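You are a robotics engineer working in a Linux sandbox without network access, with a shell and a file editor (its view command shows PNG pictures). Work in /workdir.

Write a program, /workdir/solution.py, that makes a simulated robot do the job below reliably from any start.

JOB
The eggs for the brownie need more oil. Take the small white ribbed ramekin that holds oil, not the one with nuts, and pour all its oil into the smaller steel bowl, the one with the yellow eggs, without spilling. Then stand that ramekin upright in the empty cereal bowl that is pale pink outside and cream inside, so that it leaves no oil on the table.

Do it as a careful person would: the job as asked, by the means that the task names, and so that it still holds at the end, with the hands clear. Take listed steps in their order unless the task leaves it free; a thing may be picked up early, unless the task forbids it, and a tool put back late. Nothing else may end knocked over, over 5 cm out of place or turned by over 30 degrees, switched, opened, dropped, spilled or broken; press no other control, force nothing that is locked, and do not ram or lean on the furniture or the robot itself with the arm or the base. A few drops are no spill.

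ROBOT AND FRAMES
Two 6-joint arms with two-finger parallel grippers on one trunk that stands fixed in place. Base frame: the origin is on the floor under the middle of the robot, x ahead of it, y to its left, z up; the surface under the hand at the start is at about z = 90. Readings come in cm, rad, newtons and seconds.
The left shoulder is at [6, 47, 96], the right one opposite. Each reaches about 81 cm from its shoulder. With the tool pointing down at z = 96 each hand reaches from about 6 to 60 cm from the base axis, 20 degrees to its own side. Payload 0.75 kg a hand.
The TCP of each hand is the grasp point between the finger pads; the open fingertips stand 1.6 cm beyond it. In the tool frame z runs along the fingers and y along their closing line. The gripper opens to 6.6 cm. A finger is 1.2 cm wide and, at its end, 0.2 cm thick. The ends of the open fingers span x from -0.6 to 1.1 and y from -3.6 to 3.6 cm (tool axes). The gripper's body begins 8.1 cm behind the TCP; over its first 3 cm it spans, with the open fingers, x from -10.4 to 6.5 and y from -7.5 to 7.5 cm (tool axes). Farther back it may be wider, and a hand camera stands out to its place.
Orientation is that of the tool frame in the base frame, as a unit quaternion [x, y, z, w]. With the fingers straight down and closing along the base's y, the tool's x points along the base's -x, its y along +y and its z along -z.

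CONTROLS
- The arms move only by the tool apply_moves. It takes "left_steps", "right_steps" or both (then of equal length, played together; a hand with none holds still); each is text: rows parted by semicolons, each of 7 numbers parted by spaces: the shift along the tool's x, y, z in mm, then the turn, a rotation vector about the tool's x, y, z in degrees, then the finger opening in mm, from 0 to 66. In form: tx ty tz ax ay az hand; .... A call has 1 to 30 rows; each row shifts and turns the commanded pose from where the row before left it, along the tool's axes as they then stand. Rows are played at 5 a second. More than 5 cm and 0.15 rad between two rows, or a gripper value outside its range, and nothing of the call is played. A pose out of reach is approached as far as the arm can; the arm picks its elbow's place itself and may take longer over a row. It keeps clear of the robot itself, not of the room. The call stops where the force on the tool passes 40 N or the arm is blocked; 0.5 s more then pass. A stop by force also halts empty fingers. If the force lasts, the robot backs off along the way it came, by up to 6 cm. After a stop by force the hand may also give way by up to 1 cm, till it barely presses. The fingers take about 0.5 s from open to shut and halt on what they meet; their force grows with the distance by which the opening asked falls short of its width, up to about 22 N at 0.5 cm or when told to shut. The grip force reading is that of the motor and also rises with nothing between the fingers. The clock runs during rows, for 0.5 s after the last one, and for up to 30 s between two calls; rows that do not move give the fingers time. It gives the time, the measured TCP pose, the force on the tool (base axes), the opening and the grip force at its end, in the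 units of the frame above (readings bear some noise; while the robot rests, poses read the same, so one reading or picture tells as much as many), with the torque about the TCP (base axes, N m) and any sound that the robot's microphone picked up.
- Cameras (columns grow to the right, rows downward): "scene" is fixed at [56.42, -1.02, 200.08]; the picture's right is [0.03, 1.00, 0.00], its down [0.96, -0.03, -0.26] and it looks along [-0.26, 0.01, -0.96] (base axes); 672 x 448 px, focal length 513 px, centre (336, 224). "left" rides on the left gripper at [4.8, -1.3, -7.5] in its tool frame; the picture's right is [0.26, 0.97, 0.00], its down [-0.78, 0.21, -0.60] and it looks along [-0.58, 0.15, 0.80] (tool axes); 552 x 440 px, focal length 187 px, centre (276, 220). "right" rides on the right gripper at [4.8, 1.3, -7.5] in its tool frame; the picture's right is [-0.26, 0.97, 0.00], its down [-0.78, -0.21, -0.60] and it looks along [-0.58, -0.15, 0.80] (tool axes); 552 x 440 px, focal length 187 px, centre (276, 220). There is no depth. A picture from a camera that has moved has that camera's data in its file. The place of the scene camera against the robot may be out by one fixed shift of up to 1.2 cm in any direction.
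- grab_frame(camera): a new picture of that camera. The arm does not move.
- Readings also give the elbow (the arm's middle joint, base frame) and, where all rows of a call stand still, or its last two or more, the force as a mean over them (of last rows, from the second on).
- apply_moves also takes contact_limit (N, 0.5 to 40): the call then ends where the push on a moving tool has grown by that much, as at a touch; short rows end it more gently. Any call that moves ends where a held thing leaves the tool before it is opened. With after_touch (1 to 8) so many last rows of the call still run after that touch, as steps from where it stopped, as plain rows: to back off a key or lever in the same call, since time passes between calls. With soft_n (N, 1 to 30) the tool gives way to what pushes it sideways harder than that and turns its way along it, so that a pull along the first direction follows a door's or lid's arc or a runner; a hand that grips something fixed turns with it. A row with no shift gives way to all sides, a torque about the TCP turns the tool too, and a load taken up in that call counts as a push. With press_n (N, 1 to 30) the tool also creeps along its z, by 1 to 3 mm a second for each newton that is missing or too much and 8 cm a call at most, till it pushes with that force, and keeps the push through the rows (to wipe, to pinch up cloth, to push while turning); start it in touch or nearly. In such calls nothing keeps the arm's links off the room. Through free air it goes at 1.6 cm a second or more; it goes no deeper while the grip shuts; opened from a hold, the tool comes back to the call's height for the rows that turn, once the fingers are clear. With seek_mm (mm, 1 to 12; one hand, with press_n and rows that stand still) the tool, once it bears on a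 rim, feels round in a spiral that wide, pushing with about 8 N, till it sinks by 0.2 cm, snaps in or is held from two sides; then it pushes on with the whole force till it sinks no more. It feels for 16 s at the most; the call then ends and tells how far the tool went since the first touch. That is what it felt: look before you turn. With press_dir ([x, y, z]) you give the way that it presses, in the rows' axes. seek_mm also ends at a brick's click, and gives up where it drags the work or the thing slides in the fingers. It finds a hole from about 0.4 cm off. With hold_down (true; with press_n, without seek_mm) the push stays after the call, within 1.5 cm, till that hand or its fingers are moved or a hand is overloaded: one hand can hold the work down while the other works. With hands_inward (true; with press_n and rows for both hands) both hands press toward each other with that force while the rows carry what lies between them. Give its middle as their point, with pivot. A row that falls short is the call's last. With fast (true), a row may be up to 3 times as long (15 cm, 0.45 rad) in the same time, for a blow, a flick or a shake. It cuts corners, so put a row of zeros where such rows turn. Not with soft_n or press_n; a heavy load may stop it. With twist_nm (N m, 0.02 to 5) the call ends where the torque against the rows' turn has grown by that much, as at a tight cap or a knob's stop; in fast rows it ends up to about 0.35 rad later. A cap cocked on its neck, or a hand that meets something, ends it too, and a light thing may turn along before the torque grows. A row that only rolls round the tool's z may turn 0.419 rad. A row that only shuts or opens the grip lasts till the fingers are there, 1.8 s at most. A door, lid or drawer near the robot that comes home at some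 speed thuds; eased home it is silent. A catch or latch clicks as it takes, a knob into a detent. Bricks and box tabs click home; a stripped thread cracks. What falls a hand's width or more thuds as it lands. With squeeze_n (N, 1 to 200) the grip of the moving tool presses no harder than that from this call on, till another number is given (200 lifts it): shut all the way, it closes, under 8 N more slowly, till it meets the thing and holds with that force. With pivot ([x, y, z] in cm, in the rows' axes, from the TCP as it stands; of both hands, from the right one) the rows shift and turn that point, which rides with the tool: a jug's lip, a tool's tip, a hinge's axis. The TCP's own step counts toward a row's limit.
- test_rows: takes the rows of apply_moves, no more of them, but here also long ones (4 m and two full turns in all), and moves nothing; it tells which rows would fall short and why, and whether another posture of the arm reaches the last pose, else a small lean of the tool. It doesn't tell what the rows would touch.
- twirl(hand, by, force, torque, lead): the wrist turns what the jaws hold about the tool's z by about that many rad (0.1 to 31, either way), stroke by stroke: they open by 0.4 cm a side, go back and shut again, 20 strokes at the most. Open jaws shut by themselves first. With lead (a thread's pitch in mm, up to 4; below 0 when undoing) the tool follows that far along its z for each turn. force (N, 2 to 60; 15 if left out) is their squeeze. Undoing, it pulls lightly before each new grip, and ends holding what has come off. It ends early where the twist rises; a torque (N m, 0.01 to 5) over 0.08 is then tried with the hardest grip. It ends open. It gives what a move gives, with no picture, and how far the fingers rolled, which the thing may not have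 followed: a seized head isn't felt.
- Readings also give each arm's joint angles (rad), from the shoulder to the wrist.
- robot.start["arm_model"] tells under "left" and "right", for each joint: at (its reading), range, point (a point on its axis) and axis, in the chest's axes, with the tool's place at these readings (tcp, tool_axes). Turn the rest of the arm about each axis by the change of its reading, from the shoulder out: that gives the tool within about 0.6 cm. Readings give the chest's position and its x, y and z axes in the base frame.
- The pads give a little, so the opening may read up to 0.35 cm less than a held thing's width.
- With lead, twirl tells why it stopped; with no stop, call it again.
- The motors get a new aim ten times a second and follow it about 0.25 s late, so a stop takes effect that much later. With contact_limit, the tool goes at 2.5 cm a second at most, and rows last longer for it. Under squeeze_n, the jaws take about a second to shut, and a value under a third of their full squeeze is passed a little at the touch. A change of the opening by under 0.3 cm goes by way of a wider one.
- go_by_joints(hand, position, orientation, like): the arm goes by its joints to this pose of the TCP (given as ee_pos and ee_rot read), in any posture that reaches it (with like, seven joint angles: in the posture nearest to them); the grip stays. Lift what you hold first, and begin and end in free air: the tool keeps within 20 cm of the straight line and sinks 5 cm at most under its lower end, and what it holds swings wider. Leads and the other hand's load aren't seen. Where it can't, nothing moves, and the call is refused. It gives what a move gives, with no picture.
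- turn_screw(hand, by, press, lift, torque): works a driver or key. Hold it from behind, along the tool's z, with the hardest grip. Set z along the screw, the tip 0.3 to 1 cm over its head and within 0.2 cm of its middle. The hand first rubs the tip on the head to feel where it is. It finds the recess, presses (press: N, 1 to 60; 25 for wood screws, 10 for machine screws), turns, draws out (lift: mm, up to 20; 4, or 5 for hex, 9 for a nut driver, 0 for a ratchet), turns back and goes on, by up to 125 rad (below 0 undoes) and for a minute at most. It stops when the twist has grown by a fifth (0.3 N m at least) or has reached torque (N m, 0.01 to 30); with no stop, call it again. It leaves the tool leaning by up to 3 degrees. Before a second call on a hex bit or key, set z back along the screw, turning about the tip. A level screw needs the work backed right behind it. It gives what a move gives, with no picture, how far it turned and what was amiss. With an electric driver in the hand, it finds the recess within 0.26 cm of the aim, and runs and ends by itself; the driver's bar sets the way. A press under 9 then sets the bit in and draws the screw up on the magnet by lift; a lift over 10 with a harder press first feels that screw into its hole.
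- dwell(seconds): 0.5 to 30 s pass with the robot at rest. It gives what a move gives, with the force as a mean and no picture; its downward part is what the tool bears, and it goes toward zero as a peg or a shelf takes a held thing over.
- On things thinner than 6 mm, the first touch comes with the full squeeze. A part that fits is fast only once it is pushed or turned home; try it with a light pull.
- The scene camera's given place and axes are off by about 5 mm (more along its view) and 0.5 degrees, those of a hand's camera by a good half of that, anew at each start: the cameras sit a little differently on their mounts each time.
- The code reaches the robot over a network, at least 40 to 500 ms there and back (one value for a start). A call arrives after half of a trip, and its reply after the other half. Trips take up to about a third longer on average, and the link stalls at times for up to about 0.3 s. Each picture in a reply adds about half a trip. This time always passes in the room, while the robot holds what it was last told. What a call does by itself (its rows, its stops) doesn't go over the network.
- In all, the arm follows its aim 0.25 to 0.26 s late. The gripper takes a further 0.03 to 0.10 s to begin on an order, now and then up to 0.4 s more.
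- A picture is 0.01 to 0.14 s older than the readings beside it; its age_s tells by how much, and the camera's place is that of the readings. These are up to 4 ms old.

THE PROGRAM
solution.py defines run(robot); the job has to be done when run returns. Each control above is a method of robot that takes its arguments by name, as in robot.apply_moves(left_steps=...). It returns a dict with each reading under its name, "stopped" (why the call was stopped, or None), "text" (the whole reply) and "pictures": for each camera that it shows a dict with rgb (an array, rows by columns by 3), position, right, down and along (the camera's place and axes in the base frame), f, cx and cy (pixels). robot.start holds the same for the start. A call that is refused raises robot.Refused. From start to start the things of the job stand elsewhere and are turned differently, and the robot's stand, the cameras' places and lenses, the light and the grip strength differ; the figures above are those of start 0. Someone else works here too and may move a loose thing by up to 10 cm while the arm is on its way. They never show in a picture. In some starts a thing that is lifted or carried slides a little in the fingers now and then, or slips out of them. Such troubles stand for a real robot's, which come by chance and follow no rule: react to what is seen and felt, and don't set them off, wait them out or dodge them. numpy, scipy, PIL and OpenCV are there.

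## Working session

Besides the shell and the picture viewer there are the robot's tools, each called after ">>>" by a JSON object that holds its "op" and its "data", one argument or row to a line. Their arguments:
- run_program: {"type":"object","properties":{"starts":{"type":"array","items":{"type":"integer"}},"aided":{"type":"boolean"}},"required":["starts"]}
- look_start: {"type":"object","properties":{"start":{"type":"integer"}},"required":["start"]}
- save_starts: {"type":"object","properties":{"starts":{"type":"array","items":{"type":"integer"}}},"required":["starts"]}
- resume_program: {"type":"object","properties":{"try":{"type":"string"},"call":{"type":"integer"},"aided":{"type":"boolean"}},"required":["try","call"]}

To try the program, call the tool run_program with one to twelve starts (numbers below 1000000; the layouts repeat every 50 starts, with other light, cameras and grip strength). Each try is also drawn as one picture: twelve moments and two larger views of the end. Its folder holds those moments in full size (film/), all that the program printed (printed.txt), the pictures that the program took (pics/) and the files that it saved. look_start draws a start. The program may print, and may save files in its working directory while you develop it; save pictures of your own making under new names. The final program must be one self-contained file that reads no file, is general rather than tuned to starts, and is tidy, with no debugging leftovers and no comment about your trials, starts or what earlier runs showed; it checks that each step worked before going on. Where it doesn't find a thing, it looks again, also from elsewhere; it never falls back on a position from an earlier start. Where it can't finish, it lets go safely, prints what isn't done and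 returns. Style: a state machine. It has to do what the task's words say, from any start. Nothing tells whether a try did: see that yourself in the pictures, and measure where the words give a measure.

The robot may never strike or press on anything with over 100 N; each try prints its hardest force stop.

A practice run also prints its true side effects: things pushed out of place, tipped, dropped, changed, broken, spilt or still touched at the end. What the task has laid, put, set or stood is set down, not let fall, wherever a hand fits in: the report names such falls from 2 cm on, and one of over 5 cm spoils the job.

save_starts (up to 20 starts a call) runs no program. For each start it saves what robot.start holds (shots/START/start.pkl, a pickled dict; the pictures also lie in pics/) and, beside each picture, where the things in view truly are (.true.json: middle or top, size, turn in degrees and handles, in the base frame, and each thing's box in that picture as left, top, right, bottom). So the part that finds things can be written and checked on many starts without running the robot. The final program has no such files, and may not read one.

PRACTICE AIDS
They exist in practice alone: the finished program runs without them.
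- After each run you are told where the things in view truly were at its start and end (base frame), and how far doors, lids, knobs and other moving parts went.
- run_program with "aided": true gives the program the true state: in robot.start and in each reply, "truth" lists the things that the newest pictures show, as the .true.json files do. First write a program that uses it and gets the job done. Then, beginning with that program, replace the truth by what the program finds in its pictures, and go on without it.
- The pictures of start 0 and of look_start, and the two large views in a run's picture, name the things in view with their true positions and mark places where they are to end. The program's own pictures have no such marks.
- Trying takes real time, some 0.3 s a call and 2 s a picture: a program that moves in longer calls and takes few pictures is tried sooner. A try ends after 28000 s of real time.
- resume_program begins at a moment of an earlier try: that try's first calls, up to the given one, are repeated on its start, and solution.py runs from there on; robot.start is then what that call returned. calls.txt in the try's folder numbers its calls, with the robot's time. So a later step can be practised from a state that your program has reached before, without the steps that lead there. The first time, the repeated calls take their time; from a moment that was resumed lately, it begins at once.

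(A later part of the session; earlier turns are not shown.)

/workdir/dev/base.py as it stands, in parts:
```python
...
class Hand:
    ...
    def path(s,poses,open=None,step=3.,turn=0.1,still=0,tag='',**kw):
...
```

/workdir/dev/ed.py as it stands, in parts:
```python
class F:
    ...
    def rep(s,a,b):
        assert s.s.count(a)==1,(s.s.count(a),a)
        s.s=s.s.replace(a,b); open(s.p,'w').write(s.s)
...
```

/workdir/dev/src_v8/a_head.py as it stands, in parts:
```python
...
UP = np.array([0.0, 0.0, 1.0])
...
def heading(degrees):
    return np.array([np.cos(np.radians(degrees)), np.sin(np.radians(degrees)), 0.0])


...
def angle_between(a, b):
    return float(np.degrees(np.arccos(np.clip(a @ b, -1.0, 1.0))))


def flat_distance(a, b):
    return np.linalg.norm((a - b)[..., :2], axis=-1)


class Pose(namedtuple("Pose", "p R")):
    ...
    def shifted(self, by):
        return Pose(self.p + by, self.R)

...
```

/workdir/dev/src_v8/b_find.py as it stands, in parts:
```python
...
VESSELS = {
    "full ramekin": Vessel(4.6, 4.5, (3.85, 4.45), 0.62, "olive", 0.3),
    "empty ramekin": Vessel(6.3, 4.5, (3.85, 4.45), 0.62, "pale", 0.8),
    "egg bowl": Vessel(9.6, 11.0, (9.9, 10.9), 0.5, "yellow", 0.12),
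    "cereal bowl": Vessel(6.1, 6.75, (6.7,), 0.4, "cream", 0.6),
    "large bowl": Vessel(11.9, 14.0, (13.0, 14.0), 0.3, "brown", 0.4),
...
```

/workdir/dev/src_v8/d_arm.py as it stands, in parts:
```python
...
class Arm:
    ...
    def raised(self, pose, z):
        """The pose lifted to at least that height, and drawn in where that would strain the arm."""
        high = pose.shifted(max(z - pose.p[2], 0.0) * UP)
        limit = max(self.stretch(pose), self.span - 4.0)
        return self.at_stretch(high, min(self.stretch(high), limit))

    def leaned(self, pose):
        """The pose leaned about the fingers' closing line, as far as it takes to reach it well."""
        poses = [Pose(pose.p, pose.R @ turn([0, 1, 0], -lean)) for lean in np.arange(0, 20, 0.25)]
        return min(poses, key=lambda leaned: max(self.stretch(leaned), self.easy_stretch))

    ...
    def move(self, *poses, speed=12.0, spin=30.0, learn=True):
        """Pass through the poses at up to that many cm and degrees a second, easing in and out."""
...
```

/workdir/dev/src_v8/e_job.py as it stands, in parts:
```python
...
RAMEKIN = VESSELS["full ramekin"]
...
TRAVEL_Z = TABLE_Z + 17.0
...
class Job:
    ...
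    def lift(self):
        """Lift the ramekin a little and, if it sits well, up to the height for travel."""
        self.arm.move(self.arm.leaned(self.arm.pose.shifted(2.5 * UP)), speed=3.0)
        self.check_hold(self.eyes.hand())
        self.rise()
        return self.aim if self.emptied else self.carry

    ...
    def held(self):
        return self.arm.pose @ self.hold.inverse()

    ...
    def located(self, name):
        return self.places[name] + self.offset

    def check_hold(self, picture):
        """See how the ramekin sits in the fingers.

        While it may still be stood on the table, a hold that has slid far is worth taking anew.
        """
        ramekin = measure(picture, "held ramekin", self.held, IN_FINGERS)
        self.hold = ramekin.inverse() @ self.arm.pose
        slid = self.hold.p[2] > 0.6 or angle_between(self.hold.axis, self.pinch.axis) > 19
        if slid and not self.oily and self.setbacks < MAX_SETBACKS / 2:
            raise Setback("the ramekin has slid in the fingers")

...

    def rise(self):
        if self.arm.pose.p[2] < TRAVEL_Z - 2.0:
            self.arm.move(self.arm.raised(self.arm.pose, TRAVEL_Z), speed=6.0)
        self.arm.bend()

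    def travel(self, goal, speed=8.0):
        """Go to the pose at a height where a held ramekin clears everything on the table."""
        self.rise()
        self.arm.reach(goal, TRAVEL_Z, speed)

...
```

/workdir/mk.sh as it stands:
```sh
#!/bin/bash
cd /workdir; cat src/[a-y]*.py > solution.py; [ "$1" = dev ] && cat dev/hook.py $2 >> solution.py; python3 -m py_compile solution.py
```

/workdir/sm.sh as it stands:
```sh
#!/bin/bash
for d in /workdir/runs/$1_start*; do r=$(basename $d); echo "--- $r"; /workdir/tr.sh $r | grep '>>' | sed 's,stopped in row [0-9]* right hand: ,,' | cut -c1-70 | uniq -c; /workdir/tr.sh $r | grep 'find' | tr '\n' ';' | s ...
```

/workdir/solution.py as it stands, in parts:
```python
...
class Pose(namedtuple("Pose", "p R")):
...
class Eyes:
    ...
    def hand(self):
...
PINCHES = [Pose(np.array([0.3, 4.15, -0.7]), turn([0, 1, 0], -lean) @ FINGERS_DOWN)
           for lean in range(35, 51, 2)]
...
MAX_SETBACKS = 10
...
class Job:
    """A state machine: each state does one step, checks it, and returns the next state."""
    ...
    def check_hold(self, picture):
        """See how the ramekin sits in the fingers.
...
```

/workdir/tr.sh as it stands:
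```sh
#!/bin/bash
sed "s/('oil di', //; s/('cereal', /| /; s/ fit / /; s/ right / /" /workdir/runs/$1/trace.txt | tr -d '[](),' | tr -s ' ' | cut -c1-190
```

```bash
cd /workdir && cat > dev/e4.py <<'E'

PINCHES[:]=[Pose(np.array([0.6,4.15,-1.5]),p.R) for p in PINCHES]
def _carry(self):
    self.check_hold(self.eyes.hand())
    self.setbacks=MAX_SETBACKS
    return self.put_back
Job.carry=_carry
E
./mk.sh dev dev/e4.py; tail -8 solution.py
```

```text
        _pk.dump(_LOG,open('log.pkl','wb')); open('trace.txt','w').write('\n'.join(_OUT)+'\n')

PINCHES[:]=[Pose(np.array([0.6,4.15,-1.5]),p.R) for p in PINCHES]
def _carry(self):
    self.check_hold(self.eyes.hand())
    self.setbacks=MAX_SETBACKS
    return self.put_back
Job.carry=_carry
```

>>> {"op": "run_program", "data": {
  "starts": [37,35,12,100,38],
  "aided": true
}}

```text
start 37: the program ran to its end; ended at 67 s after 33 calls; force stops 0; side effects: none; picture: runs/027_start37/film.png
truly, at the start (base frame, cm): oil dish middle [30.4, 6.2, 92.3], turned -4.0 degrees; small mixing bowl middle [48.2, 8.9, 95.0], turned 90.0 degrees; pink bowl top [41.2, -12.9, 90.7], turned -69.0 degrees; silicone spatula middle [41.5, -49.5, 90.6], turned -178.0 degrees; small hanging ring middle [40.3, 15.1, 96.5], turned to 90.0 degrees (shut 8.0, open 100.0); cake tin middle [41.5, -33.5, 93.7], turned 90.0 degrees; whisk middle [42.5, -59.0, 92.7], turned 168.0 degrees; fork middle [51.7, 7.1, 95.6], turned 170.0 degrees; wooden spoon middle [59.5, -54.5, 90.8], turned 93.0 degrees; serving tray middle [51.9, 22.2, 91.5], turned 90.0 degrees; cereal bowl middle [41.2, -12.9, 93.1], turned -69.0 degrees; large mixing bowl middle [52.2, 33.4, 96.1], turned 90.0 degrees; large hanging ring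 middle [63.2, 23.3, 99.2], turned to 33.0 degrees (shut 8.0, open 100.0)
truly, at the end (base frame, cm): oil dish middle [30.4, 6.2, 92.3], turned -3.0 degrees; small mixing bowl middle [48.2, 8.9, 95.0], turned 90.0 degrees; pink bowl top [41.2, -12.9, 90.7], turned -69.0 degrees; silicone spatula middle [41.5, -49.5, 90.6], turned -178.0 degrees; cake tin middle [41.5, -33.5, 93.7], turned 90.0 degrees; whisk middle [42.5, -59.0, 92.7], turned 168.0 degrees; large mixing bowl middle [52.2, 33.4, 96.1], turned 90.0 degrees; fork middle [57.3, 39.4, 98.0], turned -111.0 degrees; hazelnut dish middle [42.0, 69.5, 92.3], turned 90.0 degrees; small hanging ring middle [40.3, 15.1, 96.5], turned to 90.0 degrees (shut 8.0, open 100.0); cocoa tin middle [34.0, 80.0, 96.3], turned 75.0 degrees; wooden spoon middle [59.5, -54.5, 90.8], turned 93.0 degrees; serving tray middle [51.9, 22.2, 91.5], turned 90.0 degrees; cereal bowl middle [41.2, -12.9, 93.1], turned -69.0 degrees; large hanging ring middle [63.2, 23.3, 99.2], turned to 33.0 degrees (shut 8.0, open 100.0)
truly, parts that move: small hanging ring turns from 8 (shut) to 100 (open) degrees: 90 at the start, 90 to 90 on the way, 90 at the end; large hanging ring turns from 8 (shut) to 100 (open) degrees: 33 at the start, 33 to 33 on the way, 33 at the end; split ring turns from -70 (shut) to 70 (open) degrees: 0 at the start, 0 to 0 on the way, 0 at the end
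Not done: the oil has not all been poured into the egg bowl.
Not done: the ramekin was not seen standing upright in the cereal bowl.

start 35: the program ran to its end; ended at 178 s after 81 calls; force stops 0; side effects: none; picture: runs/027_start35/film.png
truly, at the start (base frame, cm): oil dish middle [32.2, 6.0, 92.3], turned 90.0 degrees; small mixing bowl middle [48.2, 13.9, 95.0], turned 90.0 degrees; pink bowl top [41.1, -8.2, 90.7], turned 172.0 degrees; silicone spatula middle [41.5, -44.5, 90.6], turned -178.0 degrees; whisk middle [42.5, -54.0, 92.7], turned 168.0 degrees; cake tin middle [41.5, -28.5, 93.7], turned 90.0 degrees; fork middle [51.7, 12.1, 95.6], turned 170.0 degrees; cereal bowl middle [41.1, -8.2, 93.1], turned 172.0 degrees; wooden spoon middle [59.5, -49.5, 90.8], turned 93.0 degrees; serving tray middle [51.9, 27.2, 91.5], turned 90.0 degrees; large mixing bowl middle [52.2, 38.4, 96.1], turned 90.0 degrees
truly, at the end (base frame, cm): oil dish middle [30.3, 9.5, 92.3], turned 121.0 degrees; small mixing bowl middle [48.2, 13.9, 95.0], turned 90.0 degrees; pink bowl top [41.1, -8.2, 90.7], turned 172.0 degrees; silicone spatula middle [41.5, -44.5, 90.6], turned -178.0 degrees; whisk middle [42.5, -54.0, 92.7], turned 168.0 degrees; large mixing bowl middle [52.2, 38.4, 96.1], turned 90.0 degrees; cake tin middle [41.5, -28.5, 93.7], turned 90.0 degrees; fork middle [57.3, 44.4, 98.0], turned -111.0 degrees; hazelnut dish middle [42.0, 74.5, 92.3], turned 90.0 degrees; wooden spoon middle [59.5, -49.5, 90.8], turned 93.0 degrees; lid middle [34.0, 85.0, 102.0], turned 75.0 degrees; serving tray middle [51.9, 27.2, 91.5], turned 90.0 degrees; large hanging ring middle [63.2, 28.3, 99.2], turned to 33.0 degrees (shut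 8.0, open 100.0); cocoa tin middle [34.0, 85.0, 96.3], turned 75.0 degrees; split ring middle [64.5, 27.9, 97.3], turned to 0.0 degrees (shut -70.0, open 70.0)
truly, parts that move: large hanging ring turns from 8 (shut) to 100 (open) degrees: 33 at the start, 33 to 33 on the way, 33 at the end; split ring turns from -70 (shut) to 70 (open) degrees: 0 at the start, 0 to 0 on the way, 0 at the end; small hanging ring turns from 8 (shut) to 100 (open) degrees: 90 at the start, 90 to 90 on the way, 90 at the end
lift: the ramekin has slid in the fingers
lift: stopped in row 11 (right hand): the held thing left the tool; the commanded pose is now the measured one
Not done: the oil has not all been poured into the egg bowl.
Not done: the ramekin was not seen standing upright in the cereal bowl.

start 12: the program ran to its end; ended at 66 s after 31 calls; force stops 0; side effects: none; picture: runs/027_start12/film.png
truly, at the start (base frame, cm): oil dish middle [32.2, 6.0, 92.3], turned 90.0 degrees; small mixing bowl middle [48.2, 13.9, 95.0], turned 90.0 degrees; pink bowl top [42.7, -8.4, 90.7], turned -16.0 degrees; silicone spatula middle [41.5, -44.5, 90.6], turned -178.0 degrees; whisk middle [42.5, -54.0, 92.7], turned 168.0 degrees; large mixing bowl middle [52.2, 38.4, 96.1], turned 90.0 degrees; cake tin middle [41.5, -28.5, 93.7], turned 90.0 degrees; fork middle [57.3, 44.4, 98.0], turned -111.0 degrees; small hanging ring middle [40.3, 20.1, 96.5], turned to 90.0 degrees (shut 8.0, open 100.0); hazelnut dish middle [42.0, 74.5, 92.3], turned 90.0 degrees; wooden spoon middle [59.5, -49.5, 90.8], turned 93.0 degrees; serving tray middle [51.9, 27.2, 91.5], turned 90.0 degrees; lid middle [34.0, 85.0, 102.0], turned 75.0 degrees; large hanging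 ring middle [63.2, 28.3, 99.2], turned to 33.0 degrees (shut 8.0, open 100.0); cocoa tin middle [34.0, 85.0, 96.3], turned 75.0 degrees; split ring middle [64.5, 27.9, 97.3], turned to 0.0 degrees (shut -70.0, open 70.0)
truly, at the end (base frame, cm): oil dish middle [32.2, 6.0, 92.3], turned 92.0 degrees; small mixing bowl middle [48.2, 13.9, 95.0], turned 90.0 degrees; pink bowl top [42.7, -8.4, 90.7], turned -16.0 degrees; silicone spatula middle [41.5, -44.5, 90.6], turned -178.0 degrees; large mixing bowl middle [52.2, 38.4, 96.1], turned 90.0 degrees; whisk middle [42.5, -54.0, 92.7], turned 168.0 degrees; fork middle [57.3, 44.4, 98.0], turned -111.0 degrees; cake tin middle [41.5, -28.5, 93.7], turned 90.0 degrees; small hanging ring middle [40.3, 20.1, 96.5], turned to 90.0 degrees (shut 8.0, open 100.0); hazelnut dish middle [42.0, 74.5, 92.3], turned 90.0 degrees; serving tray middle [51.9, 27.2, 91.5], turned 90.0 degrees; lid middle [34.0, 85.0, 102.0], turned 75.0 degrees; wooden spoon middle [59.5, -49.5, 90.8], turned 93.0 degrees; large hanging ring middle [63.2, 28.3, 99.2], turned to 33.0 degrees (shut 8.0, open 100.0); cocoa tin middle [34.0, 85.0, 96.3], turned 75.0 degrees; split ring middle [64.5, 27.9, 97.3], turned to 0.0 degrees (shut -70.0, open 70.0)
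truly, parts that move: small hanging ring turns from 8 (shut) to 100 (open) degrees: 90 at the start, 90 to 90 on the way, 90 at the end; large hanging ring turns from 8 (shut) to 100 (open) degrees: 33 at the start, 33 to 33 on the way, 33 at the end; split ring turns from -70 (shut) to 70 (open) degrees: 0 at the start, 0 to 0 on the way, 0 at the end
Not done: the oil has not all been poured into the egg bowl.
Not done: the ramekin was not seen standing upright in the cereal bowl.

start 100: the program ran to its end; ended at 63 s after 32 calls; force stops 0; side effects: none; picture: runs/027_start100/film.png
truly, at the start (base frame, cm): oil dish middle [30.8, 9.0, 92.3], turned -3.0 degrees; small mixing bowl middle [48.2, 13.9, 95.0], turned 90.0 degrees; pink bowl top [51.8, -7.0, 90.7], turned 96.0 degrees; small hanging ring middle [40.3, 20.1, 96.5], turned to 90.0 degrees (shut 8.0, open 100.0); silicone spatula middle [41.5, -44.5, 90.6], turned -178.0 degrees; whisk middle [42.5, -54.0, 92.7], turned 168.0 degrees; cake tin middle [41.5, -28.5, 93.7], turned 90.0 degrees; fork middle [51.7, 12.1, 95.6], turned 170.0 degrees; serving tray middle [51.9, 27.2, 91.5], turned 90.0 degrees; wooden spoon middle [59.5, -49.5, 90.8], turned 93.0 degrees; large mixing bowl middle [52.2, 38.4, 96.1], turned 90.0 degrees; large hanging ring middle [63.2, 28.3, 99.2], turned to 33.0 degrees (shut 8.0, open 100.0); fork middle [57.3, 44.4, 98.0], turned -111.0 degrees; cereal bowl middle [51.8, -7.0, 93.1], turned 96.0 degrees
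truly, at the end (base frame, cm): oil dish middle [30.8, 9.5, 92.3], turned -2.0 degrees; small mixing bowl middle [48.2, 13.9, 95.0], turned 90.0 degrees; pink bowl top [51.8, -7.0, 90.7], turned 96.0 degrees; silicone spatula middle [41.5, -44.5, 90.6], turned -178.0 degrees; whisk middle [42.5, -54.0, 92.7], turned 168.0 degrees; large mixing bowl middle [52.2, 38.4, 96.1], turned 90.0 degrees; cake tin middle [41.5, -28.5, 93.7], turned 90.0 degrees; fork middle [57.3, 44.4, 98.0], turned -111.0 degrees; small hanging ring middle [40.3, 20.1, 96.5], turned to 90.0 degrees (shut 8.0, open 100.0); hazelnut dish middle [42.0, 74.5, 92.3], turned 90.0 degrees; wooden spoon middle [59.5, -49.5, 90.8], turned 93.0 degrees; serving tray middle [51.9, 27.2, 91.5], turned 90.0 degrees; large hanging ring middle [63.2, 28.3, 99.2], turned to 33.0 degrees (shut 8.0, open 100.0)
truly, parts that move: small hanging ring turns from 8 (shut) to 100 (open) degrees: 90 at the start, 90 to 90 on the way, 90 at the end; large hanging ring turns from 8 (shut) to 100 (open) degrees: 33 at the start, 33 to 33 on the way, 33 at the end
Not done: the oil has not all been poured into the egg bowl.
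Not done: the ramekin was not seen standing upright in the cereal bowl.

start 38: the program ran to its end; ended at 69 s after 30 calls; force stops 0; side effects: none; picture: runs/027_start38/film.png
truly, at the start (base frame, cm): oil dish middle [32.2, -9.0, 92.3], turned 90.0 degrees; small mixing bowl middle [48.2, -1.1, 95.0], turned 90.0 degrees; pink bowl top [53.3, -23.9, 90.7], turned -179.0 degrees; lid middle [34.0, 70.0, 102.0], turned 75.0 degrees; hazelnut dish middle [42.0, 59.5, 92.3], turned 90.0 degrees; cocoa tin middle [34.0, 70.0, 96.3], turned 75.0 degrees; cereal bowl middle [53.3, -23.9, 93.1], turned -179.0 degrees; cake tin middle [41.5, -43.5, 93.7], turned 90.0 degrees; lid middle [35.0, 82.0, 106.7], turned 90.0 degrees; fork middle [51.7, -2.9, 95.6], turned 170.0 degrees; fork middle [57.3, 29.4, 98.0], turned -111.0 degrees; large mixing bowl middle [52.2, 23.4, 96.1], turned 90.0 degrees; sugar jar middle [35.0, 82.0, 98.2], turned 90.0 degrees
truly, at the end (base frame, cm): oil dish middle [32.5, -8.7, 92.3], turned 104.0 degrees; small mixing bowl middle [48.2, -1.1, 95.0], turned 90.0 degrees; pink bowl top [53.3, -23.9, 90.7], turned -179.0 degrees; cake tin middle [41.5, -43.5, 93.7], turned 90.0 degrees; lid middle [34.0, 70.0, 102.0], turned 75.0 degrees; silicone spatula middle [41.5, -59.5, 90.6], turned -178.0 degrees; hazelnut dish middle [42.0, 59.5, 92.3], turned 90.0 degrees; cocoa tin middle [34.0, 70.0, 96.3], turned 75.0 degrees; whisk middle [42.5, -69.0, 92.7], turned 168.0 degrees; lid middle [35.0, 82.0, 106.7], turned 90.0 degrees; fork middle [57.3, 29.4, 98.0], turned -111.0 degrees; large mixing bowl middle [52.2, 23.4, 96.1], turned 90.0 degrees; cereal bowl middle [53.3, -23.9, 93.1], turned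 -179.0 degrees; sugar jar middle [35.0, 82.0, 98.2], turned 90.0 degrees; wooden spoon middle [59.5, -64.5, 90.8], turned 93.0 degrees
truly, parts that move: large hanging ring turns from 8 (shut) to 100 (open) degrees: 33 at the start, 33 to 33 on the way, 33 at the end; split ring turns from -70 (shut) to 70 (open) degrees: 0 at the start, 0 to 0 on the way, 0 at the end; small hanging ring turns from 8 (shut) to 100 (open) degrees: 90 at the start, 90 to 90 on the way, 90 at the end
Not done: the oil has not all been poured into the egg bowl.
Not done: the ramekin was not seen standing upright in the cereal bowl.
```

```bash
cd /workdir && for s in 37 35 12 100 38; do echo "-- $s"; ./tr.sh 027_start$s | cut -c1-170 | grep -v 'find\|pic .* scene' | sed 's/ el .*//; s/|.*//; s/ err .* w / w /; s/ d .* sc/ sc/' | awk '/== survey|== withdraw|== put_back/{s=0} /== lift/{s=1} s' | uniq | tr '\n' ';'; echo; done; python3 dev/t_slip.py | grep '^027'
```

```text
-- 37
== lift; mv 18 r t 33.5 27.1 7.5 95.6 w 0.79; pic 19 30.2 6.3 94.4 3 ; held 30.67 5.23 96.55 sc 0.64 hold 0.58 3.93 -1.61 -1.8 -2.7; mv 20 r t 38.2 27.2 7.5 107. w 0.79; pic 21 30.2 6.3 105.8 3 ; held 30.55 5.33 107.93 sc 0.65 hold 0.6 3.92 -1.6 -1.6 -2.6;
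-- 35
== lift; mv 18 r t 42.7 28.6 8. 96.4 w 0.51; pic 19 32.3 6.9 92.5 3 ; held 32.4 6.45 95.41 sc 0.66 hold -0.21 4.28 0.65 1.3 -2.6;>> lift: the ramekin has slid in the fingers;== recover; pic 20 32.3 7.0 92.5 3 ; pic 22 32.3 7.0 92.3 0 ; mv 23 r t 50.7 28.6 8.2 102.6 w 1.01;== lift; mv 42 r t 92.3 28.6 9. 96.6 w 0.88; pic 43 31.8 7.2 94.5 1 ; held 32. 6.68 97.44 sc 0.60 hold 0.58 3.96 -1.53 1.9 -1.4;!! 44 't: 96.8' 'stopped in row 11 right hand: the held thing left the tool; the commanded pose is now the measured one'; mv 44 r t 96.8 28.6 9.1 107. w 0.0;>> lift: stopped in row 11 right hand: the held thing left the tool; the commanded pose is now the measured one;== recover; pic 45 30.4 9.3 92.3 0 ; pic 47 30.4 9.3 92.3 0 ;== lift; mv 69 r t 146.6 26.7 11.1 96.5 w 0.84; pic 70 30.0 9.2 95.3 3 ; held 30.07 8.63 98.33 sc 0.56 hold 0.65 3.87 -1.74 1.4 2.1; mv 71 r t 151.8 26.8 11. 107. w 0.84; pic 72 30.3 9.1 105.4 3 ; held 30.7 8.59 107.88 sc 0.58 hold 0.38 4.15 -1.54 1.5 -2.5;
-- 12
== lift; mv 18 r t 33.6 28. 9.4 95.9 w 0.88; pic 19 32.0 6.2 94.7 2 ; held 31.1 7.22 97.66 sc 0.60 hold 0.5 3.89 -1.62 0. -1.6; mv 20 r t 38.3 27.9 9.4 107. w 0.75; pic 21 31.8 6.6 105.5 7 ; held 31.1 7.25 108.47 sc 0.67 hold 0.42 3.99 -1.58 -4.6 -2.1;
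-- 100
== lift; mv 19 r t 33.4 27.7 10.3 95.4 w 0.78; pic 20 30.4 9.2 94.8 3 ; held 31.19 8.23 96.89 sc 0.62 hold 0.6 3.98 -1.57 -1.2 -2.3; mv 21 r t 37.7 27.5 9.9 107. w 0.78; pic 22 30.2 8.7 106.1 3 ; held 30.85 7.82 108.21 sc 0.64 hold 0.57 3.96 -1.57 -1.3 -2. ;
-- 38
== lift; mv 17 r t 36.3 29.6 -7.3 95.7 w 0.89; pic 18 32.2 -8.8 95.7 5 ; held 32.82 -10.03 97.95 sc 0.59 hold 0.52 3.96 -1.74 -2. -2.; mv 19 r t 41.4 29.8 -7.1 107. w 0.83; pic 20 32.7 -9.3 106.1 8 ; held 32.79 -10.35 108.31 sc 0.68 hold 0.46 3.97 -1.71 -5.2 -2.8;
027_start100 w 0.8 f 31.1 ax [ 1. -0.] [0.78, 0.78] [ 0.6   3.98 -1.57] lean 34 roll -2.3 
027_start12 w 0.9 f 33.3 ax [-5. -1.] [0.88, 0.75] [ 0.5   3.89 -1.62] lean 35 roll -1.6 
027_start35 w 0.88 f 26.2 ax [ 4. -5.] [0.51, 1.01] [-0.21  4.28  0.65] lean 36 roll -2.6 
027_start35 w 0.89 f 32.9 ax [ 4. -5.] [0.88, 0.0] [ 0.58  3.96 -1.53] lean 37 roll -1.4 LOST
027_start35 w 0.83 f 33.0 ax [ 4. -4.] [0.84, 0.84] [ 0.65  3.87 -1.74] lean 36 roll 2.1 
027_start37 w 0.83 f 24.2 ax [ 4. -3.] [0.79, 0.79] [ 0.58  3.93 -1.61] lean 33 roll -2.7 
027_start38 w 0.94 f 22.8 ax [ 3. -4.] [0.89, 0.83] [ 0.52  3.96 -1.74] lean 33 roll -2.0 
```

```bash
cd /workdir && python3 - <<'E'
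import sys; sys.path.insert(0,'dev')
from ed import F
f=F('src/e_job.py')
f.rep('''        """Lift the ramekin a little and, if it sits well, up to the height for travel."""
        self.arm.move(self.arm.leaned(self.arm.pose.shifted(2.5 * UP)), speed=3.0)
        self.check_hold(self.eyes.hand())
        self.rise()
''','''        """Lift the ramekin a little and, if it sits well, on up and in from the table's edge."""
        self.arm.move(self.arm.leaned(self.arm.pose.shifted(2.5 * UP)), speed=3.0)
        self.check_hold(self.eyes.hand())
        room = min(flat_distance(self.held.p, self.located(name)) - VESSELS[name].radius
                   for name in self.places if "ramekin" not in name) - RAMEKIN.radius
        self.rise(ahead=np.clip(room - 1.2, 0.0, 2.5))
''')
f.rep('''    def rise(self):
        if self.arm.pose.p[2] < TRAVEL_Z - 2.0:
            self.arm.move(self.arm.raised(self.arm.pose, TRAVEL_Z), speed=6.0)
''','''    def rise(self, ahead=0.0):
        pose = self.arm.pose.shifted(ahead * heading(0.0))
        if pose.p[2] < TRAVEL_Z - 2.0:
            self.arm.move(self.arm.raised(pose, TRAVEL_Z), speed=6.0)
''')
E
./mk.sh dev; awk 'length>100{print FILENAME": "FNR}' src/*.py
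```

```text
(no output)
```

>>> {"op": "run_program", "data": {
  "starts": [37,100,87,57,68,76,171,122],
  "aided": true
}}

```text
start 37: the program ran to its end; ended at 217 s after 132 calls; force stops 0; side effects: spilled 23 ml or g; oil dish is still touched; oil dish was dropped, not set down; something was spilt; picture: runs/028_start37/film.png
truly, at the start (base frame, cm): oil dish middle [30.4, 6.2, 92.3], turned -4.0 degrees; small mixing bowl middle [48.2, 8.9, 95.0], turned 90.0 degrees; pink bowl top [41.2, -12.9, 90.7], turned -69.0 degrees; silicone spatula middle [41.5, -49.5, 90.6], turned -178.0 degrees; small hanging ring middle [40.3, 15.1, 96.5], turned to 90.0 degrees (shut 8.0, open 100.0); cake tin middle [41.5, -33.5, 93.7], turned 90.0 degrees; whisk middle [42.5, -59.0, 92.7], turned 168.0 degrees; fork middle [51.7, 7.1, 95.6], turned 170.0 degrees; wooden spoon middle [59.5, -54.5, 90.8], turned 93.0 degrees; serving tray middle [51.9, 22.2, 91.5], turned 90.0 degrees; cereal bowl middle [41.2, -12.9, 93.1], turned -69.0 degrees; large mixing bowl middle [52.2, 33.4, 96.1], turned 90.0 degrees; large hanging ring middle [63.2, 23.3, 99.2], turned to 33.0 degrees (shut 8.0, open 100.0)
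truly, at the end (base frame, cm): oil dish middle [13.4, 13.9, 6.9], turned -40.0 degrees; small mixing bowl middle [48.2, 8.9, 95.0], turned 90.0 degrees; pink bowl top [41.2, -12.9, 90.7], turned -69.0 degrees; silicone spatula middle [41.5, -49.5, 90.6], turned -178.0 degrees; cake tin middle [41.5, -33.5, 93.7], turned 90.0 degrees; whisk middle [42.5, -59.0, 92.7], turned 168.0 degrees; large mixing bowl middle [52.2, 33.4, 96.1], turned 90.0 degrees; fork middle [57.3, 39.4, 98.0], turned -111.0 degrees; hazelnut dish middle [42.0, 69.5, 92.3], turned 90.0 degrees; small hanging ring middle [40.3, 15.1, 96.5], turned to 90.0 degrees (shut 8.0, open 100.0); cocoa tin middle [34.0, 80.0, 96.3], turned 75.0 degrees; wooden spoon middle [59.5, -54.5, 90.8], turned 93.0 degrees; serving tray middle [51.9, 22.2, 91.5], turned 90.0 degrees; cereal bowl middle [41.2, -12.9, 93.1], turned -69.0 degrees; large hanging ring middle [63.2, 23.3, 99.2], turned to 33.0 degrees (shut 8.0, open 100.0)
truly, parts that move: small hanging ring turns from 8 (shut) to 100 (open) degrees: 90 at the start, 90 to 90 on the way, 90 at the end; large hanging ring turns from 8 (shut) to 100 (open) degrees: 33 at the start, 33 to 33 on the way, 33 at the end; split ring turns from -70 (shut) to 70 (open) degrees: 0 at the start, 0 to 0 on the way, 0 at the end
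lift: stopped in row 12 (right hand): the held thing left the tool; the commanded pose is now the measured one
survey: no camera shows the full ramekin
survey: no camera shows the full ramekin
survey: no camera shows the full ramekin
survey: no camera shows the full ramekin
survey: no camera shows the full ramekin
survey: no camera shows the full ramekin
survey: no camera shows the full ramekin
survey: no camera shows the full ramekin
survey: no camera shows the full ramekin
Not done: the oil has not all been poured into the egg bowl.
Not done: the ramekin was not seen standing upright in the cereal bowl.

start 100: the program ran to its end; ended at 155 s after 75 calls; force stops 0; side effects: none; picture: runs/028_start100/film.png
truly, at the start (base frame, cm): oil dish middle [30.8, 9.0, 92.3], turned -3.0 degrees; small mixing bowl middle [48.2, 13.9, 95.0], turned 90.0 degrees; pink bowl top [51.8, -7.0, 90.7], turned 96.0 degrees; small hanging ring middle [40.3, 20.1, 96.5], turned to 90.0 degrees (shut 8.0, open 100.0); silicone spatula middle [41.5, -44.5, 90.6], turned -178.0 degrees; whisk middle [42.5, -54.0, 92.7], turned 168.0 degrees; cake tin middle [41.5, -28.5, 93.7], turned 90.0 degrees; fork middle [51.7, 12.1, 95.6], turned 170.0 degrees; serving tray middle [51.9, 27.2, 91.5], turned 90.0 degrees; wooden spoon middle [59.5, -49.5, 90.8], turned 93.0 degrees; large mixing bowl middle [52.2, 38.4, 96.1], turned 90.0 degrees; large hanging ring middle [63.2, 28.3, 99.2], turned to 33.0 degrees (shut 8.0, open 100.0); fork middle [57.3, 44.4, 98.0], turned -111.0 degrees; cereal bowl middle [51.8, -7.0, 93.1], turned 96.0 degrees
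truly, at the end (base frame, cm): oil dish middle [51.6, -6.8, 94.0], turned -33.0 degrees; small mixing bowl middle [48.2, 13.9, 95.0], turned 90.0 degrees; pink bowl top [51.7, -6.9, 90.7], turned 96.0 degrees; silicone spatula middle [41.5, -44.5, 90.6], turned -178.0 degrees; whisk middle [42.5, -54.0, 92.7], turned 168.0 degrees; large mixing bowl middle [52.2, 38.4, 96.1], turned 90.0 degrees; cake tin middle [41.5, -28.5, 93.7], turned 90.0 degrees; fork middle [57.3, 44.3, 98.0], turned -110.0 degrees; small hanging ring middle [40.3, 20.1, 96.5], turned to 90.0 degrees (shut 8.0, open 100.0); wooden spoon middle [59.5, -49.5, 90.8], turned 93.0 degrees; hazelnut dish middle [42.0, 74.5, 92.3], turned 90.0 degrees; serving tray middle [51.9, 27.2, 91.5], turned 90.0 degrees; large hanging ring middle [63.2, 28.4, 99.2], turned to 34.8 degrees (shut 8.0, open 100.0)
truly, parts that move: small hanging ring turns from 8 (shut) to 100 (open) degrees: 90 at the start, 90 to 90 on the way, 90 at the end; large hanging ring turns from 8 (shut) to 100 (open) degrees: 33 at the start, 33 to 34.8 on the way, 34.8 at the end
lift: stopped in row 9 (right hand): the held thing left the tool; the commanded pose is now the measured one

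start 87: the program ran to its end; ended at 106 s after 47 calls; force stops 0; side effects: none; picture: runs/028_start87/film.png
truly, at the start (base frame, cm): oil dish middle [30.4, 6.2, 92.3], turned -4.0 degrees; small mixing bowl middle [48.2, 8.9, 95.0], turned 90.0 degrees; pink bowl top [41.2, -12.9, 90.7], turned -69.0 degrees; cereal bowl middle [41.2, -12.9, 93.1], turned -69.0 degrees; large mixing bowl middle [52.2, 33.4, 96.1], turned 90.0 degrees; fork middle [57.3, 39.4, 98.0], turned -111.0 degrees; lid middle [34.0, 80.0, 102.0], turned 75.0 degrees; hazelnut dish middle [42.0, 69.5, 92.3], turned 90.0 degrees; cake tin middle [41.5, -33.5, 93.7], turned 90.0 degrees; small hanging ring middle [40.3, 15.1, 96.5], turned to 90.0 degrees (shut 8.0, open 100.0); fork middle [51.7, 7.1, 95.6], turned 170.0 degrees; cocoa tin middle [34.0, 80.0, 96.3], turned 75.0 degrees; serving tray middle [51.9, 22.2, 91.5], turned 90.0 degrees
truly, at the end (base frame, cm): oil dish middle [40.8, -12.8, 94.1], turned -27.0 degrees; small mixing bowl middle [48.2, 8.9, 95.0], turned 90.0 degrees; pink bowl top [40.9, -12.8, 90.7], turned -70.0 degrees; silicone spatula middle [41.5, -49.5, 90.6], turned -178.0 degrees; cake tin middle [41.5, -33.5, 93.7], turned 90.0 degrees; whisk middle [42.5, -59.0, 92.7], turned 168.0 degrees; large mixing bowl middle [52.2, 33.4, 96.1], turned 90.0 degrees; fork middle [57.3, 39.3, 98.0], turned -110.0 degrees; lid middle [34.0, 80.0, 102.0], turned 75.0 degrees; hazelnut dish middle [42.0, 69.5, 92.3], turned 90.0 degrees; wooden spoon middle [59.5, -54.5, 90.8], turned 93.0 degrees; small hanging ring middle [40.3, 15.1, 96.5], turned to 90.0 degrees (shut 8.0, open 100.0); cocoa tin middle [34.0, 80.0, 96.3],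 turned 75.0 degrees; serving tray middle [51.9, 22.2, 91.5], turned 90.0 degrees; cereal bowl middle [40.9, -12.8, 93.1], turned -70.0 degrees
truly, parts that move: small hanging ring turns from 8 (shut) to 100 (open) degrees: 90 at the start, 90 to 90 on the way, 90 at the end; large hanging ring turns from 8 (shut) to 100 (open) degrees: 33 at the start, 33 to 34.4 on the way, 34.4 at the end

start 57: the program ran to its end; ended at 112 s after 47 calls; force stops 0; side effects: none; picture: runs/028_start57/film.png
truly, at the start (base frame, cm): oil dish middle [30.4, 9.0, 92.3], turned 92.0 degrees; small mixing bowl middle [48.2, 3.9, 95.0], turned 90.0 degrees; pink bowl top [48.1, -18.1, 90.7], turned -89.0 degrees; lid middle [34.0, 75.0, 102.0], turned 75.0 degrees; hazelnut dish middle [42.0, 64.5, 92.3], turned 90.0 degrees; cereal bowl middle [48.1, -18.1, 93.1], turned -89.0 degrees; small hanging ring middle [40.3, 10.1, 96.5], turned to 90.0 degrees (shut 8.0, open 100.0); fork middle [57.3, 34.4, 98.0], turned -111.0 degrees; cocoa tin middle [34.0, 75.0, 96.3], turned 75.0 degrees; large mixing bowl middle [52.2, 28.4, 96.1], turned 90.0 degrees; fork middle [51.7, 2.1, 95.6], turned 170.0 degrees; cake tin middle [41.5, -38.5, 93.7], turned 90.0 degrees; lid middle [35.0, 87.0, 106.7], turned 90.0 degrees
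truly, at the end (base frame, cm): oil dish middle [47.6, -17.9, 94.0], turned 60.0 degrees; small mixing bowl middle [48.2, 3.9, 95.0], turned 90.0 degrees; pink bowl top [47.8, -17.9, 90.7], turned -89.0 degrees; silicone spatula middle [41.5, -54.5, 90.6], turned -178.0 degrees; cake tin middle [41.5, -38.5, 93.7], turned 90.0 degrees; lid middle [34.0, 75.0, 102.0], turned 75.0 degrees; whisk middle [42.5, -64.0, 92.7], turned 168.0 degrees; hazelnut dish middle [42.0, 64.5, 92.3], turned 90.0 degrees; fork middle [57.3, 34.3, 98.0], turned -110.0 degrees; cocoa tin middle [34.0, 75.0, 96.3], turned 75.0 degrees; large mixing bowl middle [52.2, 28.4, 96.1], turned 90.0 degrees; wooden spoon middle [59.5, -59.5, 90.8], turned 93.0 degrees; lid middle [35.0, 87.0, 106.7], turned 90.0 degrees; cereal bowl middle [47.8, -17.9, 93.1], turned -89.0 degrees; small hanging ring middle [40.3, 10.1, 96.5], turned to 90.0 degrees (shut 8.0, open 100.0)
truly, parts that move: small hanging ring turns from 8 (shut) to 100 (open) degrees: 90 at the start, 90 to 90 on the way, 90 at the end; large hanging ring turns from 8 (shut) to 100 (open) degrees: 33 at the start, 33 to 34.5 on the way, 34.5 at the end; split ring turns from -70 (shut) to 70 (open) degrees: 0 at the start, 0 to 0 on the way, 0 at the end

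start 68: the program ran to its end; ended at 119 s after 52 calls; force stops 0; side effects: none; picture: runs/028_start68/film.png
truly, at the start (base frame, cm): oil dish middle [30.7, 10.5, 92.3], turned -5.0 degrees; small mixing bowl middle [48.2, 13.9, 95.0], turned 90.0 degrees; pink bowl top [40.3, -6.8, 90.7], turned -176.0 degrees; small hanging ring middle [40.3, 20.1, 96.5], turned to 90.0 degrees (shut 8.0, open 100.0); silicone spatula middle [41.5, -44.5, 90.6], turned -178.0 degrees; whisk middle [42.5, -54.0, 92.7], turned 168.0 degrees; cake tin middle [41.5, -28.5, 93.7], turned 90.0 degrees; fork middle [51.7, 12.1, 95.6], turned 170.0 degrees; serving tray middle [51.9, 27.2, 91.5], turned 90.0 degrees; large mixing bowl middle [52.2, 38.4, 96.1], turned 90.0 degrees; wooden spoon middle [59.5, -49.5, 90.8], turned 93.0 degrees; cereal bowl middle [40.3, -6.8, 93.1], turned -176.0 degrees; large hanging ring middle [63.2, 28.3, 99.2], turned to 33.0 degrees (shut 8.0, open 100.0); split ring middle [64.5, 27.9, 97.3], turned to 0.0 degrees (shut -70.0, open 70.0); fork middle [57.3, 44.4, 98.0], turned -111.0 degrees
truly, at the end (base frame, cm): oil dish middle [40.0, -6.7, 94.1], turned -25.0 degrees; small mixing bowl middle [48.2, 13.9, 95.0], turned 90.0 degrees; pink bowl top [40.1, -6.9, 90.7], turned -177.0 degrees; silicone spatula middle [41.5, -44.5, 90.6], turned -178.0 degrees; whisk middle [42.5, -54.0, 92.7], turned 168.0 degrees; large mixing bowl middle [52.2, 38.4, 96.1], turned 90.0 degrees; cake tin middle [41.5, -28.5, 93.7], turned 90.0 degrees; fork middle [57.3, 44.3, 98.0], turned -110.0 degrees; small hanging ring middle [40.3, 20.1, 96.5], turned to 90.0 degrees (shut 8.0, open 100.0); hazelnut dish middle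 [42.0, 74.5, 92.3], turned 90.0 degrees; wooden spoon middle [59.5, -49.5, 90.8], turned 93.0 degrees; serving tray middle [51.9, 27.2, 91.5], turned 90.0 degrees; large hanging ring middle [63.2, 28.4, 99.2], turned to 34.7 degrees (shut 8.0, open 100.0); cocoa tin middle [34.0, 85.0, 96.3], turned 75.0 degrees; split ring middle [64.5, 28.0, 97.3], turned to 0.0 degrees (shut -70.0, open 70.0)
truly, parts that move: small hanging ring turns from 8 (shut) to 100 (open) degrees: 90 at the start, 90 to 90 on the way, 90 at the end; large hanging ring turns from 8 (shut) to 100 (open) degrees: 33 at the start, 33 to 34.7 on the way, 34.7 at the end; split ring turns from -70 (shut) to 70 (open) degrees: 0 at the start, 0 to 0 on the way, 0 at the end

start 76: the program ran to its end; ended at 105 s after 46 calls; force stops 0; side effects: none; picture: runs/028_start76/film.png
truly, at the start (base frame, cm): oil dish middle [31.2, -16.7, 92.3], turned -91.0 degrees; small mixing bowl middle [48.2, 3.9, 95.0], turned 90.0 degrees; pink bowl top [52.1, -19.6, 90.7], turned -88.0 degrees; lid middle [34.0, 75.0, 102.0], turned 75.0 degrees; hazelnut dish middle [42.0, 64.5, 92.3], turned 90.0 degrees; fork middle [57.3, 34.4, 98.0], turned -111.0 degrees; cocoa tin middle [34.0, 75.0, 96.3], turned 75.0 degrees; large mixing bowl middle [52.2, 28.4, 96.1], turned 90.0 degrees; cake tin middle [41.5, -38.5, 93.7], turned 90.0 degrees; cereal bowl middle [52.1, -19.6, 93.1], turned -88.0 degrees; fork middle [51.7, 2.1, 95.6], turned 170.0 degrees; small hanging ring middle [40.3, 10.1, 96.5], turned to 90.0 degrees (shut 8.0, open 100.0); lid middle [35.0, 87.0, 106.7], turned 90.0 degrees; serving tray middle [51.9, 17.2, 91.5], turned 90.0 degrees; sugar jar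 middle [35.0, 87.0, 98.2], turned 90.0 degrees
truly, at the end (base frame, cm): oil dish middle [52.0, -19.5, 94.1], turned -103.0 degrees; small mixing bowl middle [48.2, 3.9, 95.0], turned 90.0 degrees; pink bowl top [52.0, -19.5, 90.7], turned -88.0 degrees; silicone spatula middle [41.5, -54.5, 90.6], turned -178.0 degrees; cake tin middle [41.5, -38.5, 93.7], turned 90.0 degrees; lid middle [34.0, 75.0, 102.0], turned 75.0 degrees; hazelnut dish middle [42.0, 64.5, 92.3], turned 90.0 degrees; fork middle [57.3, 34.3, 98.0], turned -110.0 degrees; large mixing bowl middle [52.2, 28.4, 96.1], turned 90.0 degrees; cocoa tin middle [34.0, 75.0, 96.3], turned 75.0 degrees; whisk middle [42.5, -64.0, 92.7], turned 168.0 degrees; wooden spoon middle [59.5, -59.5, 90.8], turned 93.0 degrees; lid middle [35.0, 87.0, 106.7], turned 90.0 degrees; small hanging ring middle [40.3, 10.1, 96.5], turned to 90.0 degrees (shut 8.0, open 100.0); cereal bowl middle [52.0, -19.5, 93.1], turned -88.0 degrees; serving tray middle [51.9, 17.2, 91.5], turned 90.0 degrees
truly, parts that move: small hanging ring turns from 8 (shut) to 100 (open) degrees: 90 at the start, 90 to 90 on the way, 90 at the end; large hanging ring turns from 8 (shut) to 100 (open) degrees: 33 at the start, 33 to 34.4 on the way, 34.4 at the end

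start 171: the program ran to its end; ended at 137 s after 57 calls; force stops 0; side effects: none; picture: runs/028_start171/film.png
truly, at the start (base frame, cm): oil dish middle [31.3, 18.7, 92.3], turned -90.0 degrees; small mixing bowl middle [48.2, 18.9, 95.0], turned 90.0 degrees; pink bowl top [58.4, -2.8, 90.7], turned -81.0 degrees; silicone spatula middle [41.5, -39.5, 90.6], turned -178.0 degrees; whisk middle [42.5, -49.0, 92.7], turned 168.0 degrees; fork middle [51.7, 17.1, 95.6], turned 170.0 degrees; cake tin middle [41.5, -23.5, 93.7], turned 90.0 degrees; wooden spoon middle [59.5, -44.5, 90.8], turned 93.0 degrees; serving tray middle [51.9, 32.2, 91.5], turned 90.0 degrees; large mixing bowl middle [52.2, 43.4, 96.1], turned 90.0 degrees
truly, at the end (base frame, cm): oil dish middle [58.3, -2.9, 94.1], turned -135.0 degrees; small mixing bowl middle [48.2, 18.9, 95.0], turned 90.0 degrees; pink bowl top [58.2, -2.8, 90.7], turned -82.0 degrees; silicone spatula middle [41.5, -39.5, 90.6], turned -178.0 degrees; whisk middle [42.5, -49.0, 92.7], turned 168.0 degrees; large mixing bowl middle [52.2, 43.4, 96.1], turned 90.0 degrees; fork middle [57.3, 49.3, 98.0], turned -110.0 degrees; cake tin middle [41.5, -23.5, 93.7], turned 90.0 degrees; serving tray middle [51.9, 32.2, 91.5], turned 90.0 degrees; wooden spoon middle [59.5, -44.5, 90.8], turned 93.0 degrees; hazelnut dish middle [42.0, 79.5, 92.3], turned 90.0 degrees; fork middle [51.6, 17.1, 95.6], turned 170.0 degrees
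truly, parts that move: small hanging ring turns from 8 (shut) to 100 (open) degrees: 90 at the start, 90 to 90 on the way, 90 at the end; large hanging ring turns from 8 (shut) to 100 (open) degrees: 34 at the start, 34 to 34.2 on the way, 34.2 at the end

start 122: the program ran to its end; ended at 116 s after 49 calls; force stops 0; side effects: none; picture: runs/028_start122/film.png
truly, at the start (base frame, cm): oil dish middle [37.2, 6.0, 92.3], turned 90.0 degrees; small mixing bowl middle [53.2, 13.9, 95.0], turned 90.0 degrees; pink bowl top [45.5, -8.9, 90.7], turned 180.0 degrees; silicone spatula middle [46.5, -44.5, 90.6], turned -178.0 degrees; whisk middle [47.5, -54.0, 92.7], turned 168.0 degrees; cake tin middle [46.5, -28.5, 93.7], turned 90.0 degrees; large mixing bowl middle [57.2, 38.4, 96.1], turned 90.0 degrees; small hanging ring middle [45.3, 20.1, 96.5], turned to 90.0 degrees (shut 8.0, open 100.0); fork middle [62.3, 44.4, 98.0], turned -111.0 degrees; hazelnut dish middle [47.0, 74.5, 92.3], turned 90.0 degrees; lid middle [39.0, 85.0, 102.0], turned 75.0 degrees; serving tray middle [56.9, 27.2, 91.5], turned 90.0 degrees; wooden spoon middle [64.5, -49.5, 90.8], turned 93.0 degrees; cocoa tin middle [39.0, 85.0, 96.3], turned 75.0 degrees
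truly, at the end (base frame, cm): oil dish middle [45.5, -9.0, 94.1], turned 77.0 degrees; small mixing bowl middle [53.2, 13.9, 95.0], turned 90.0 degrees; pink bowl top [45.5, -8.9, 90.7], turned 180.0 degrees; silicone spatula middle [46.5, -44.5, 90.6], turned -178.0 degrees; whisk middle [47.5, -54.0, 92.7], turned 168.0 degrees; large mixing bowl middle [57.2, 38.4, 96.1], turned 90.0 degrees; cake tin middle [46.5, -28.5, 93.7], turned 90.0 degrees; small hanging ring middle [45.3, 20.1, 96.5], turned to 90.0 degrees (shut 8.0, open 100.0); fork middle [62.3, 44.3, 98.0], turned -110.0 degrees; hazelnut dish middle [47.0, 74.5, 92.3], turned 90.0 degrees; lid middle [39.0, 85.0, 102.0], turned 75.0 degrees; serving tray middle [56.9, 27.2, 91.5], turned 90.0 degrees; wooden spoon middle [64.5, -49.5, 90.8], turned 93.0 degrees; cocoa tin middle [39.0, 85.0, 96.3], turned 75.0 degrees
truly, parts that move: small hanging ring turns from 8 (shut) to 100 (open) degrees: 90 at the start, 90 to 90 on the way, 90 at the end; large hanging ring turns from 8 (shut) to 100 (open) degrees: 33 at the start, 33 to 34.6 on the way, 34.6 at the end
```

```bash
cd /workdir && python3 dev/t_slip.py | grep '^02[68]'; ./sm.sh 028 | grep -e '---\|pic' | sed 's/.*; pic \([0-9]* [^;]*;\)$/\1/' | tr '\n' ' '; python3 - <<'E'
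import sys; sys.path.insert(0,'dev')
from ed import F
f=F('src/e_job.py')
f.rep('''        self.check_hold(self.eyes.hand())
        room = min(''','''        self.check_hold(self.eyes.hand(), most_slide=0.25, most_swing=10.0)
        room = min(''')
f.rep("def check_hold(self, picture):","def check_hold(self, picture, most_slide=1.3, most_swing=19.0):")
f.rep('''        slid = self.hold.p[2] > 0.6 or angle_between(self.hold.axis, self.pinch.axis) > 19
''','''        slid = (self.hold.p[2] - self.pinch.p[2] > most_slide
                or angle_between(self.hold.axis, self.pinch.axis) > most_swing)
''')
E
./mk.sh; awk 'length>100{print FILENAME": "FNR}' src/*.py; cp -r src dev/src_v9
```

```text
026_start121 w 1.01 f 23.7 ax [-1. -1.] [0.98, 0.98] [ 0.39  4.12 -0.72] lean 52 roll -3.3 
026_start121 w 0.94 f 25.6 ax [-0. -1.] [0.84, 0.03] [ 0.48  3.99 -0.83] lean 46 roll -3.3 LOST
026_start121 w 0.88 f 27.2 ax [-0. -1.] [0.88, 0.6] [ 0.51  4.03 -0.71] lean 47 roll -3.3 
026_start155 w 0.68 f 32.7 ax [ 4. -1.] [0.66, 0.66] [ 0.26  4.02 -0.98] lean 34 roll -1.8 
026_start30 w 0.74 f 24.9 ax [-9.  4.] [0.71, 0.66] [ 0.17  4.14 -0.82] lean 34 roll -2.2 
026_start33 w 0.7 f 32.9 ax [ 2. -1.] [0.7, 0.7] [ 0.29  4.02 -0.97] lean 35 roll 0.2 
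026_start38 w 0.73 f 22.9 ax [ 3. -4.] [0.73, 0.0] [ 0.23  4.05 -0.95] lean 34 roll -2.6 LOST
026_start38 w 0.78 f 22.9 ax [ 3. -3.] [0.77, 0.74] [ 0.26  4.09 -0.94] lean 34 roll -2.5 
026_start80 w 0.76 f 32.8 ax [-9.  4.] [0.75, 0.75] [ 0.25  4.06 -0.88] lean 34 roll -1.9 
028_start100 w 0.73 f 31.1 ax [1. 0.] [0.0]  LOST
028_start100 w 0.7 f 31.0 ax [1. 0.] [0.65, 0.63] [ 0.33  4.04 -0.89] lean 34 roll -2.7 
028_start122 w 0.97 f 29.2 ax [-2. -0.] [0.9, 0.9] [ 0.35  4.05 -0.67] lean 46 roll -3.5 
028_start171 w 0.87 f 33.0 ax [-0. -1.] [0.85, 0.85] [ 0.43  3.98 -0.66] lean 48 roll -2.9 
028_start37 w 0.7 f 24.1 ax [ 4. -3.] [0.7, 0.0] [ 0.32  4.05 -0.96] lean 34 roll -3.0 LOST
028_start57 w 0.59 f 32.4 ax [ 1. -1.] [0.58, 0.58] [ 0.17  4.1  -0.89] lean 35 roll -1.6 
028_start68 w 0.73 f 33.5 ax [-5.  2.] [0.72, 0.72] [ 0.32  4.08 -0.9 ] lean 35 roll -2.5 
028_start76 w 0.71 f 32.9 ax [-4. -1.] [0.7, 0.7] [ 0.21  4.05 -0.94] lean 35 roll 0.4 
028_start87 w 0.71 f 30.6 ax [ 4. -2.] [0.66, 0.69] [ 0.32  4.02 -1.12] lean 34 roll -2.8 
--- 028_start100 71 51.6 -6.8 94.0 4 | 51.7 -6.9 93.1 0; --- 028_start122 47 45.5 -9.0 94.1 1 | 45.5 -8.9 93.1 0; --- 028_start171 53 58.3 -2.9 94.1 2 | 58.2 -2.8 93.1 0; --- 028_start37 --- 028_start57 45 47.6 -17.9 94.0 3 | 47.8 -17.9 93.1 0; --- 028_start68 50 40.0 -6.7 94.1 6 | 40.1 -6.9 93.1 0; --- 028_start76 44 52.0 -19.5 94.1 1 | 52.0 -19.5 93.1 0; --- 028_start87 45 40.8 -12.8 94.1 1 | 40.9 -12.8 93.1 0; 
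```

```bash
cd /workdir && grep -l 'has been moved' runs/*/printed.txt | tr '\n' ' '; grep -h 'does not show' runs/0[12]*/printed.txt | sort | uniq -c; grep -c 'hook\|truth\|pickle' solution.py; python3 -m pyflakes solution.py 2>&1 | head
```

```text
runs/016_start59/printed.txt runs/018_start154/printed.txt runs/019_start28/printed.txt       3 aim: the hand camera does not show the cereal bowl where it should be
     18 approach: the hand camera does not show the empty ramekin where it should be
      1 approach: the hand camera does not show the full ramekin where it should be
      1 lift: the hand camera does not show the held ramekin where it should be
      1 straighten: the hand camera does not show the held ramekin where it should be
     11 verify: the scene camera does not show the ramekin in the cereal bowl
0
python3.13: No module named pyflakes
```

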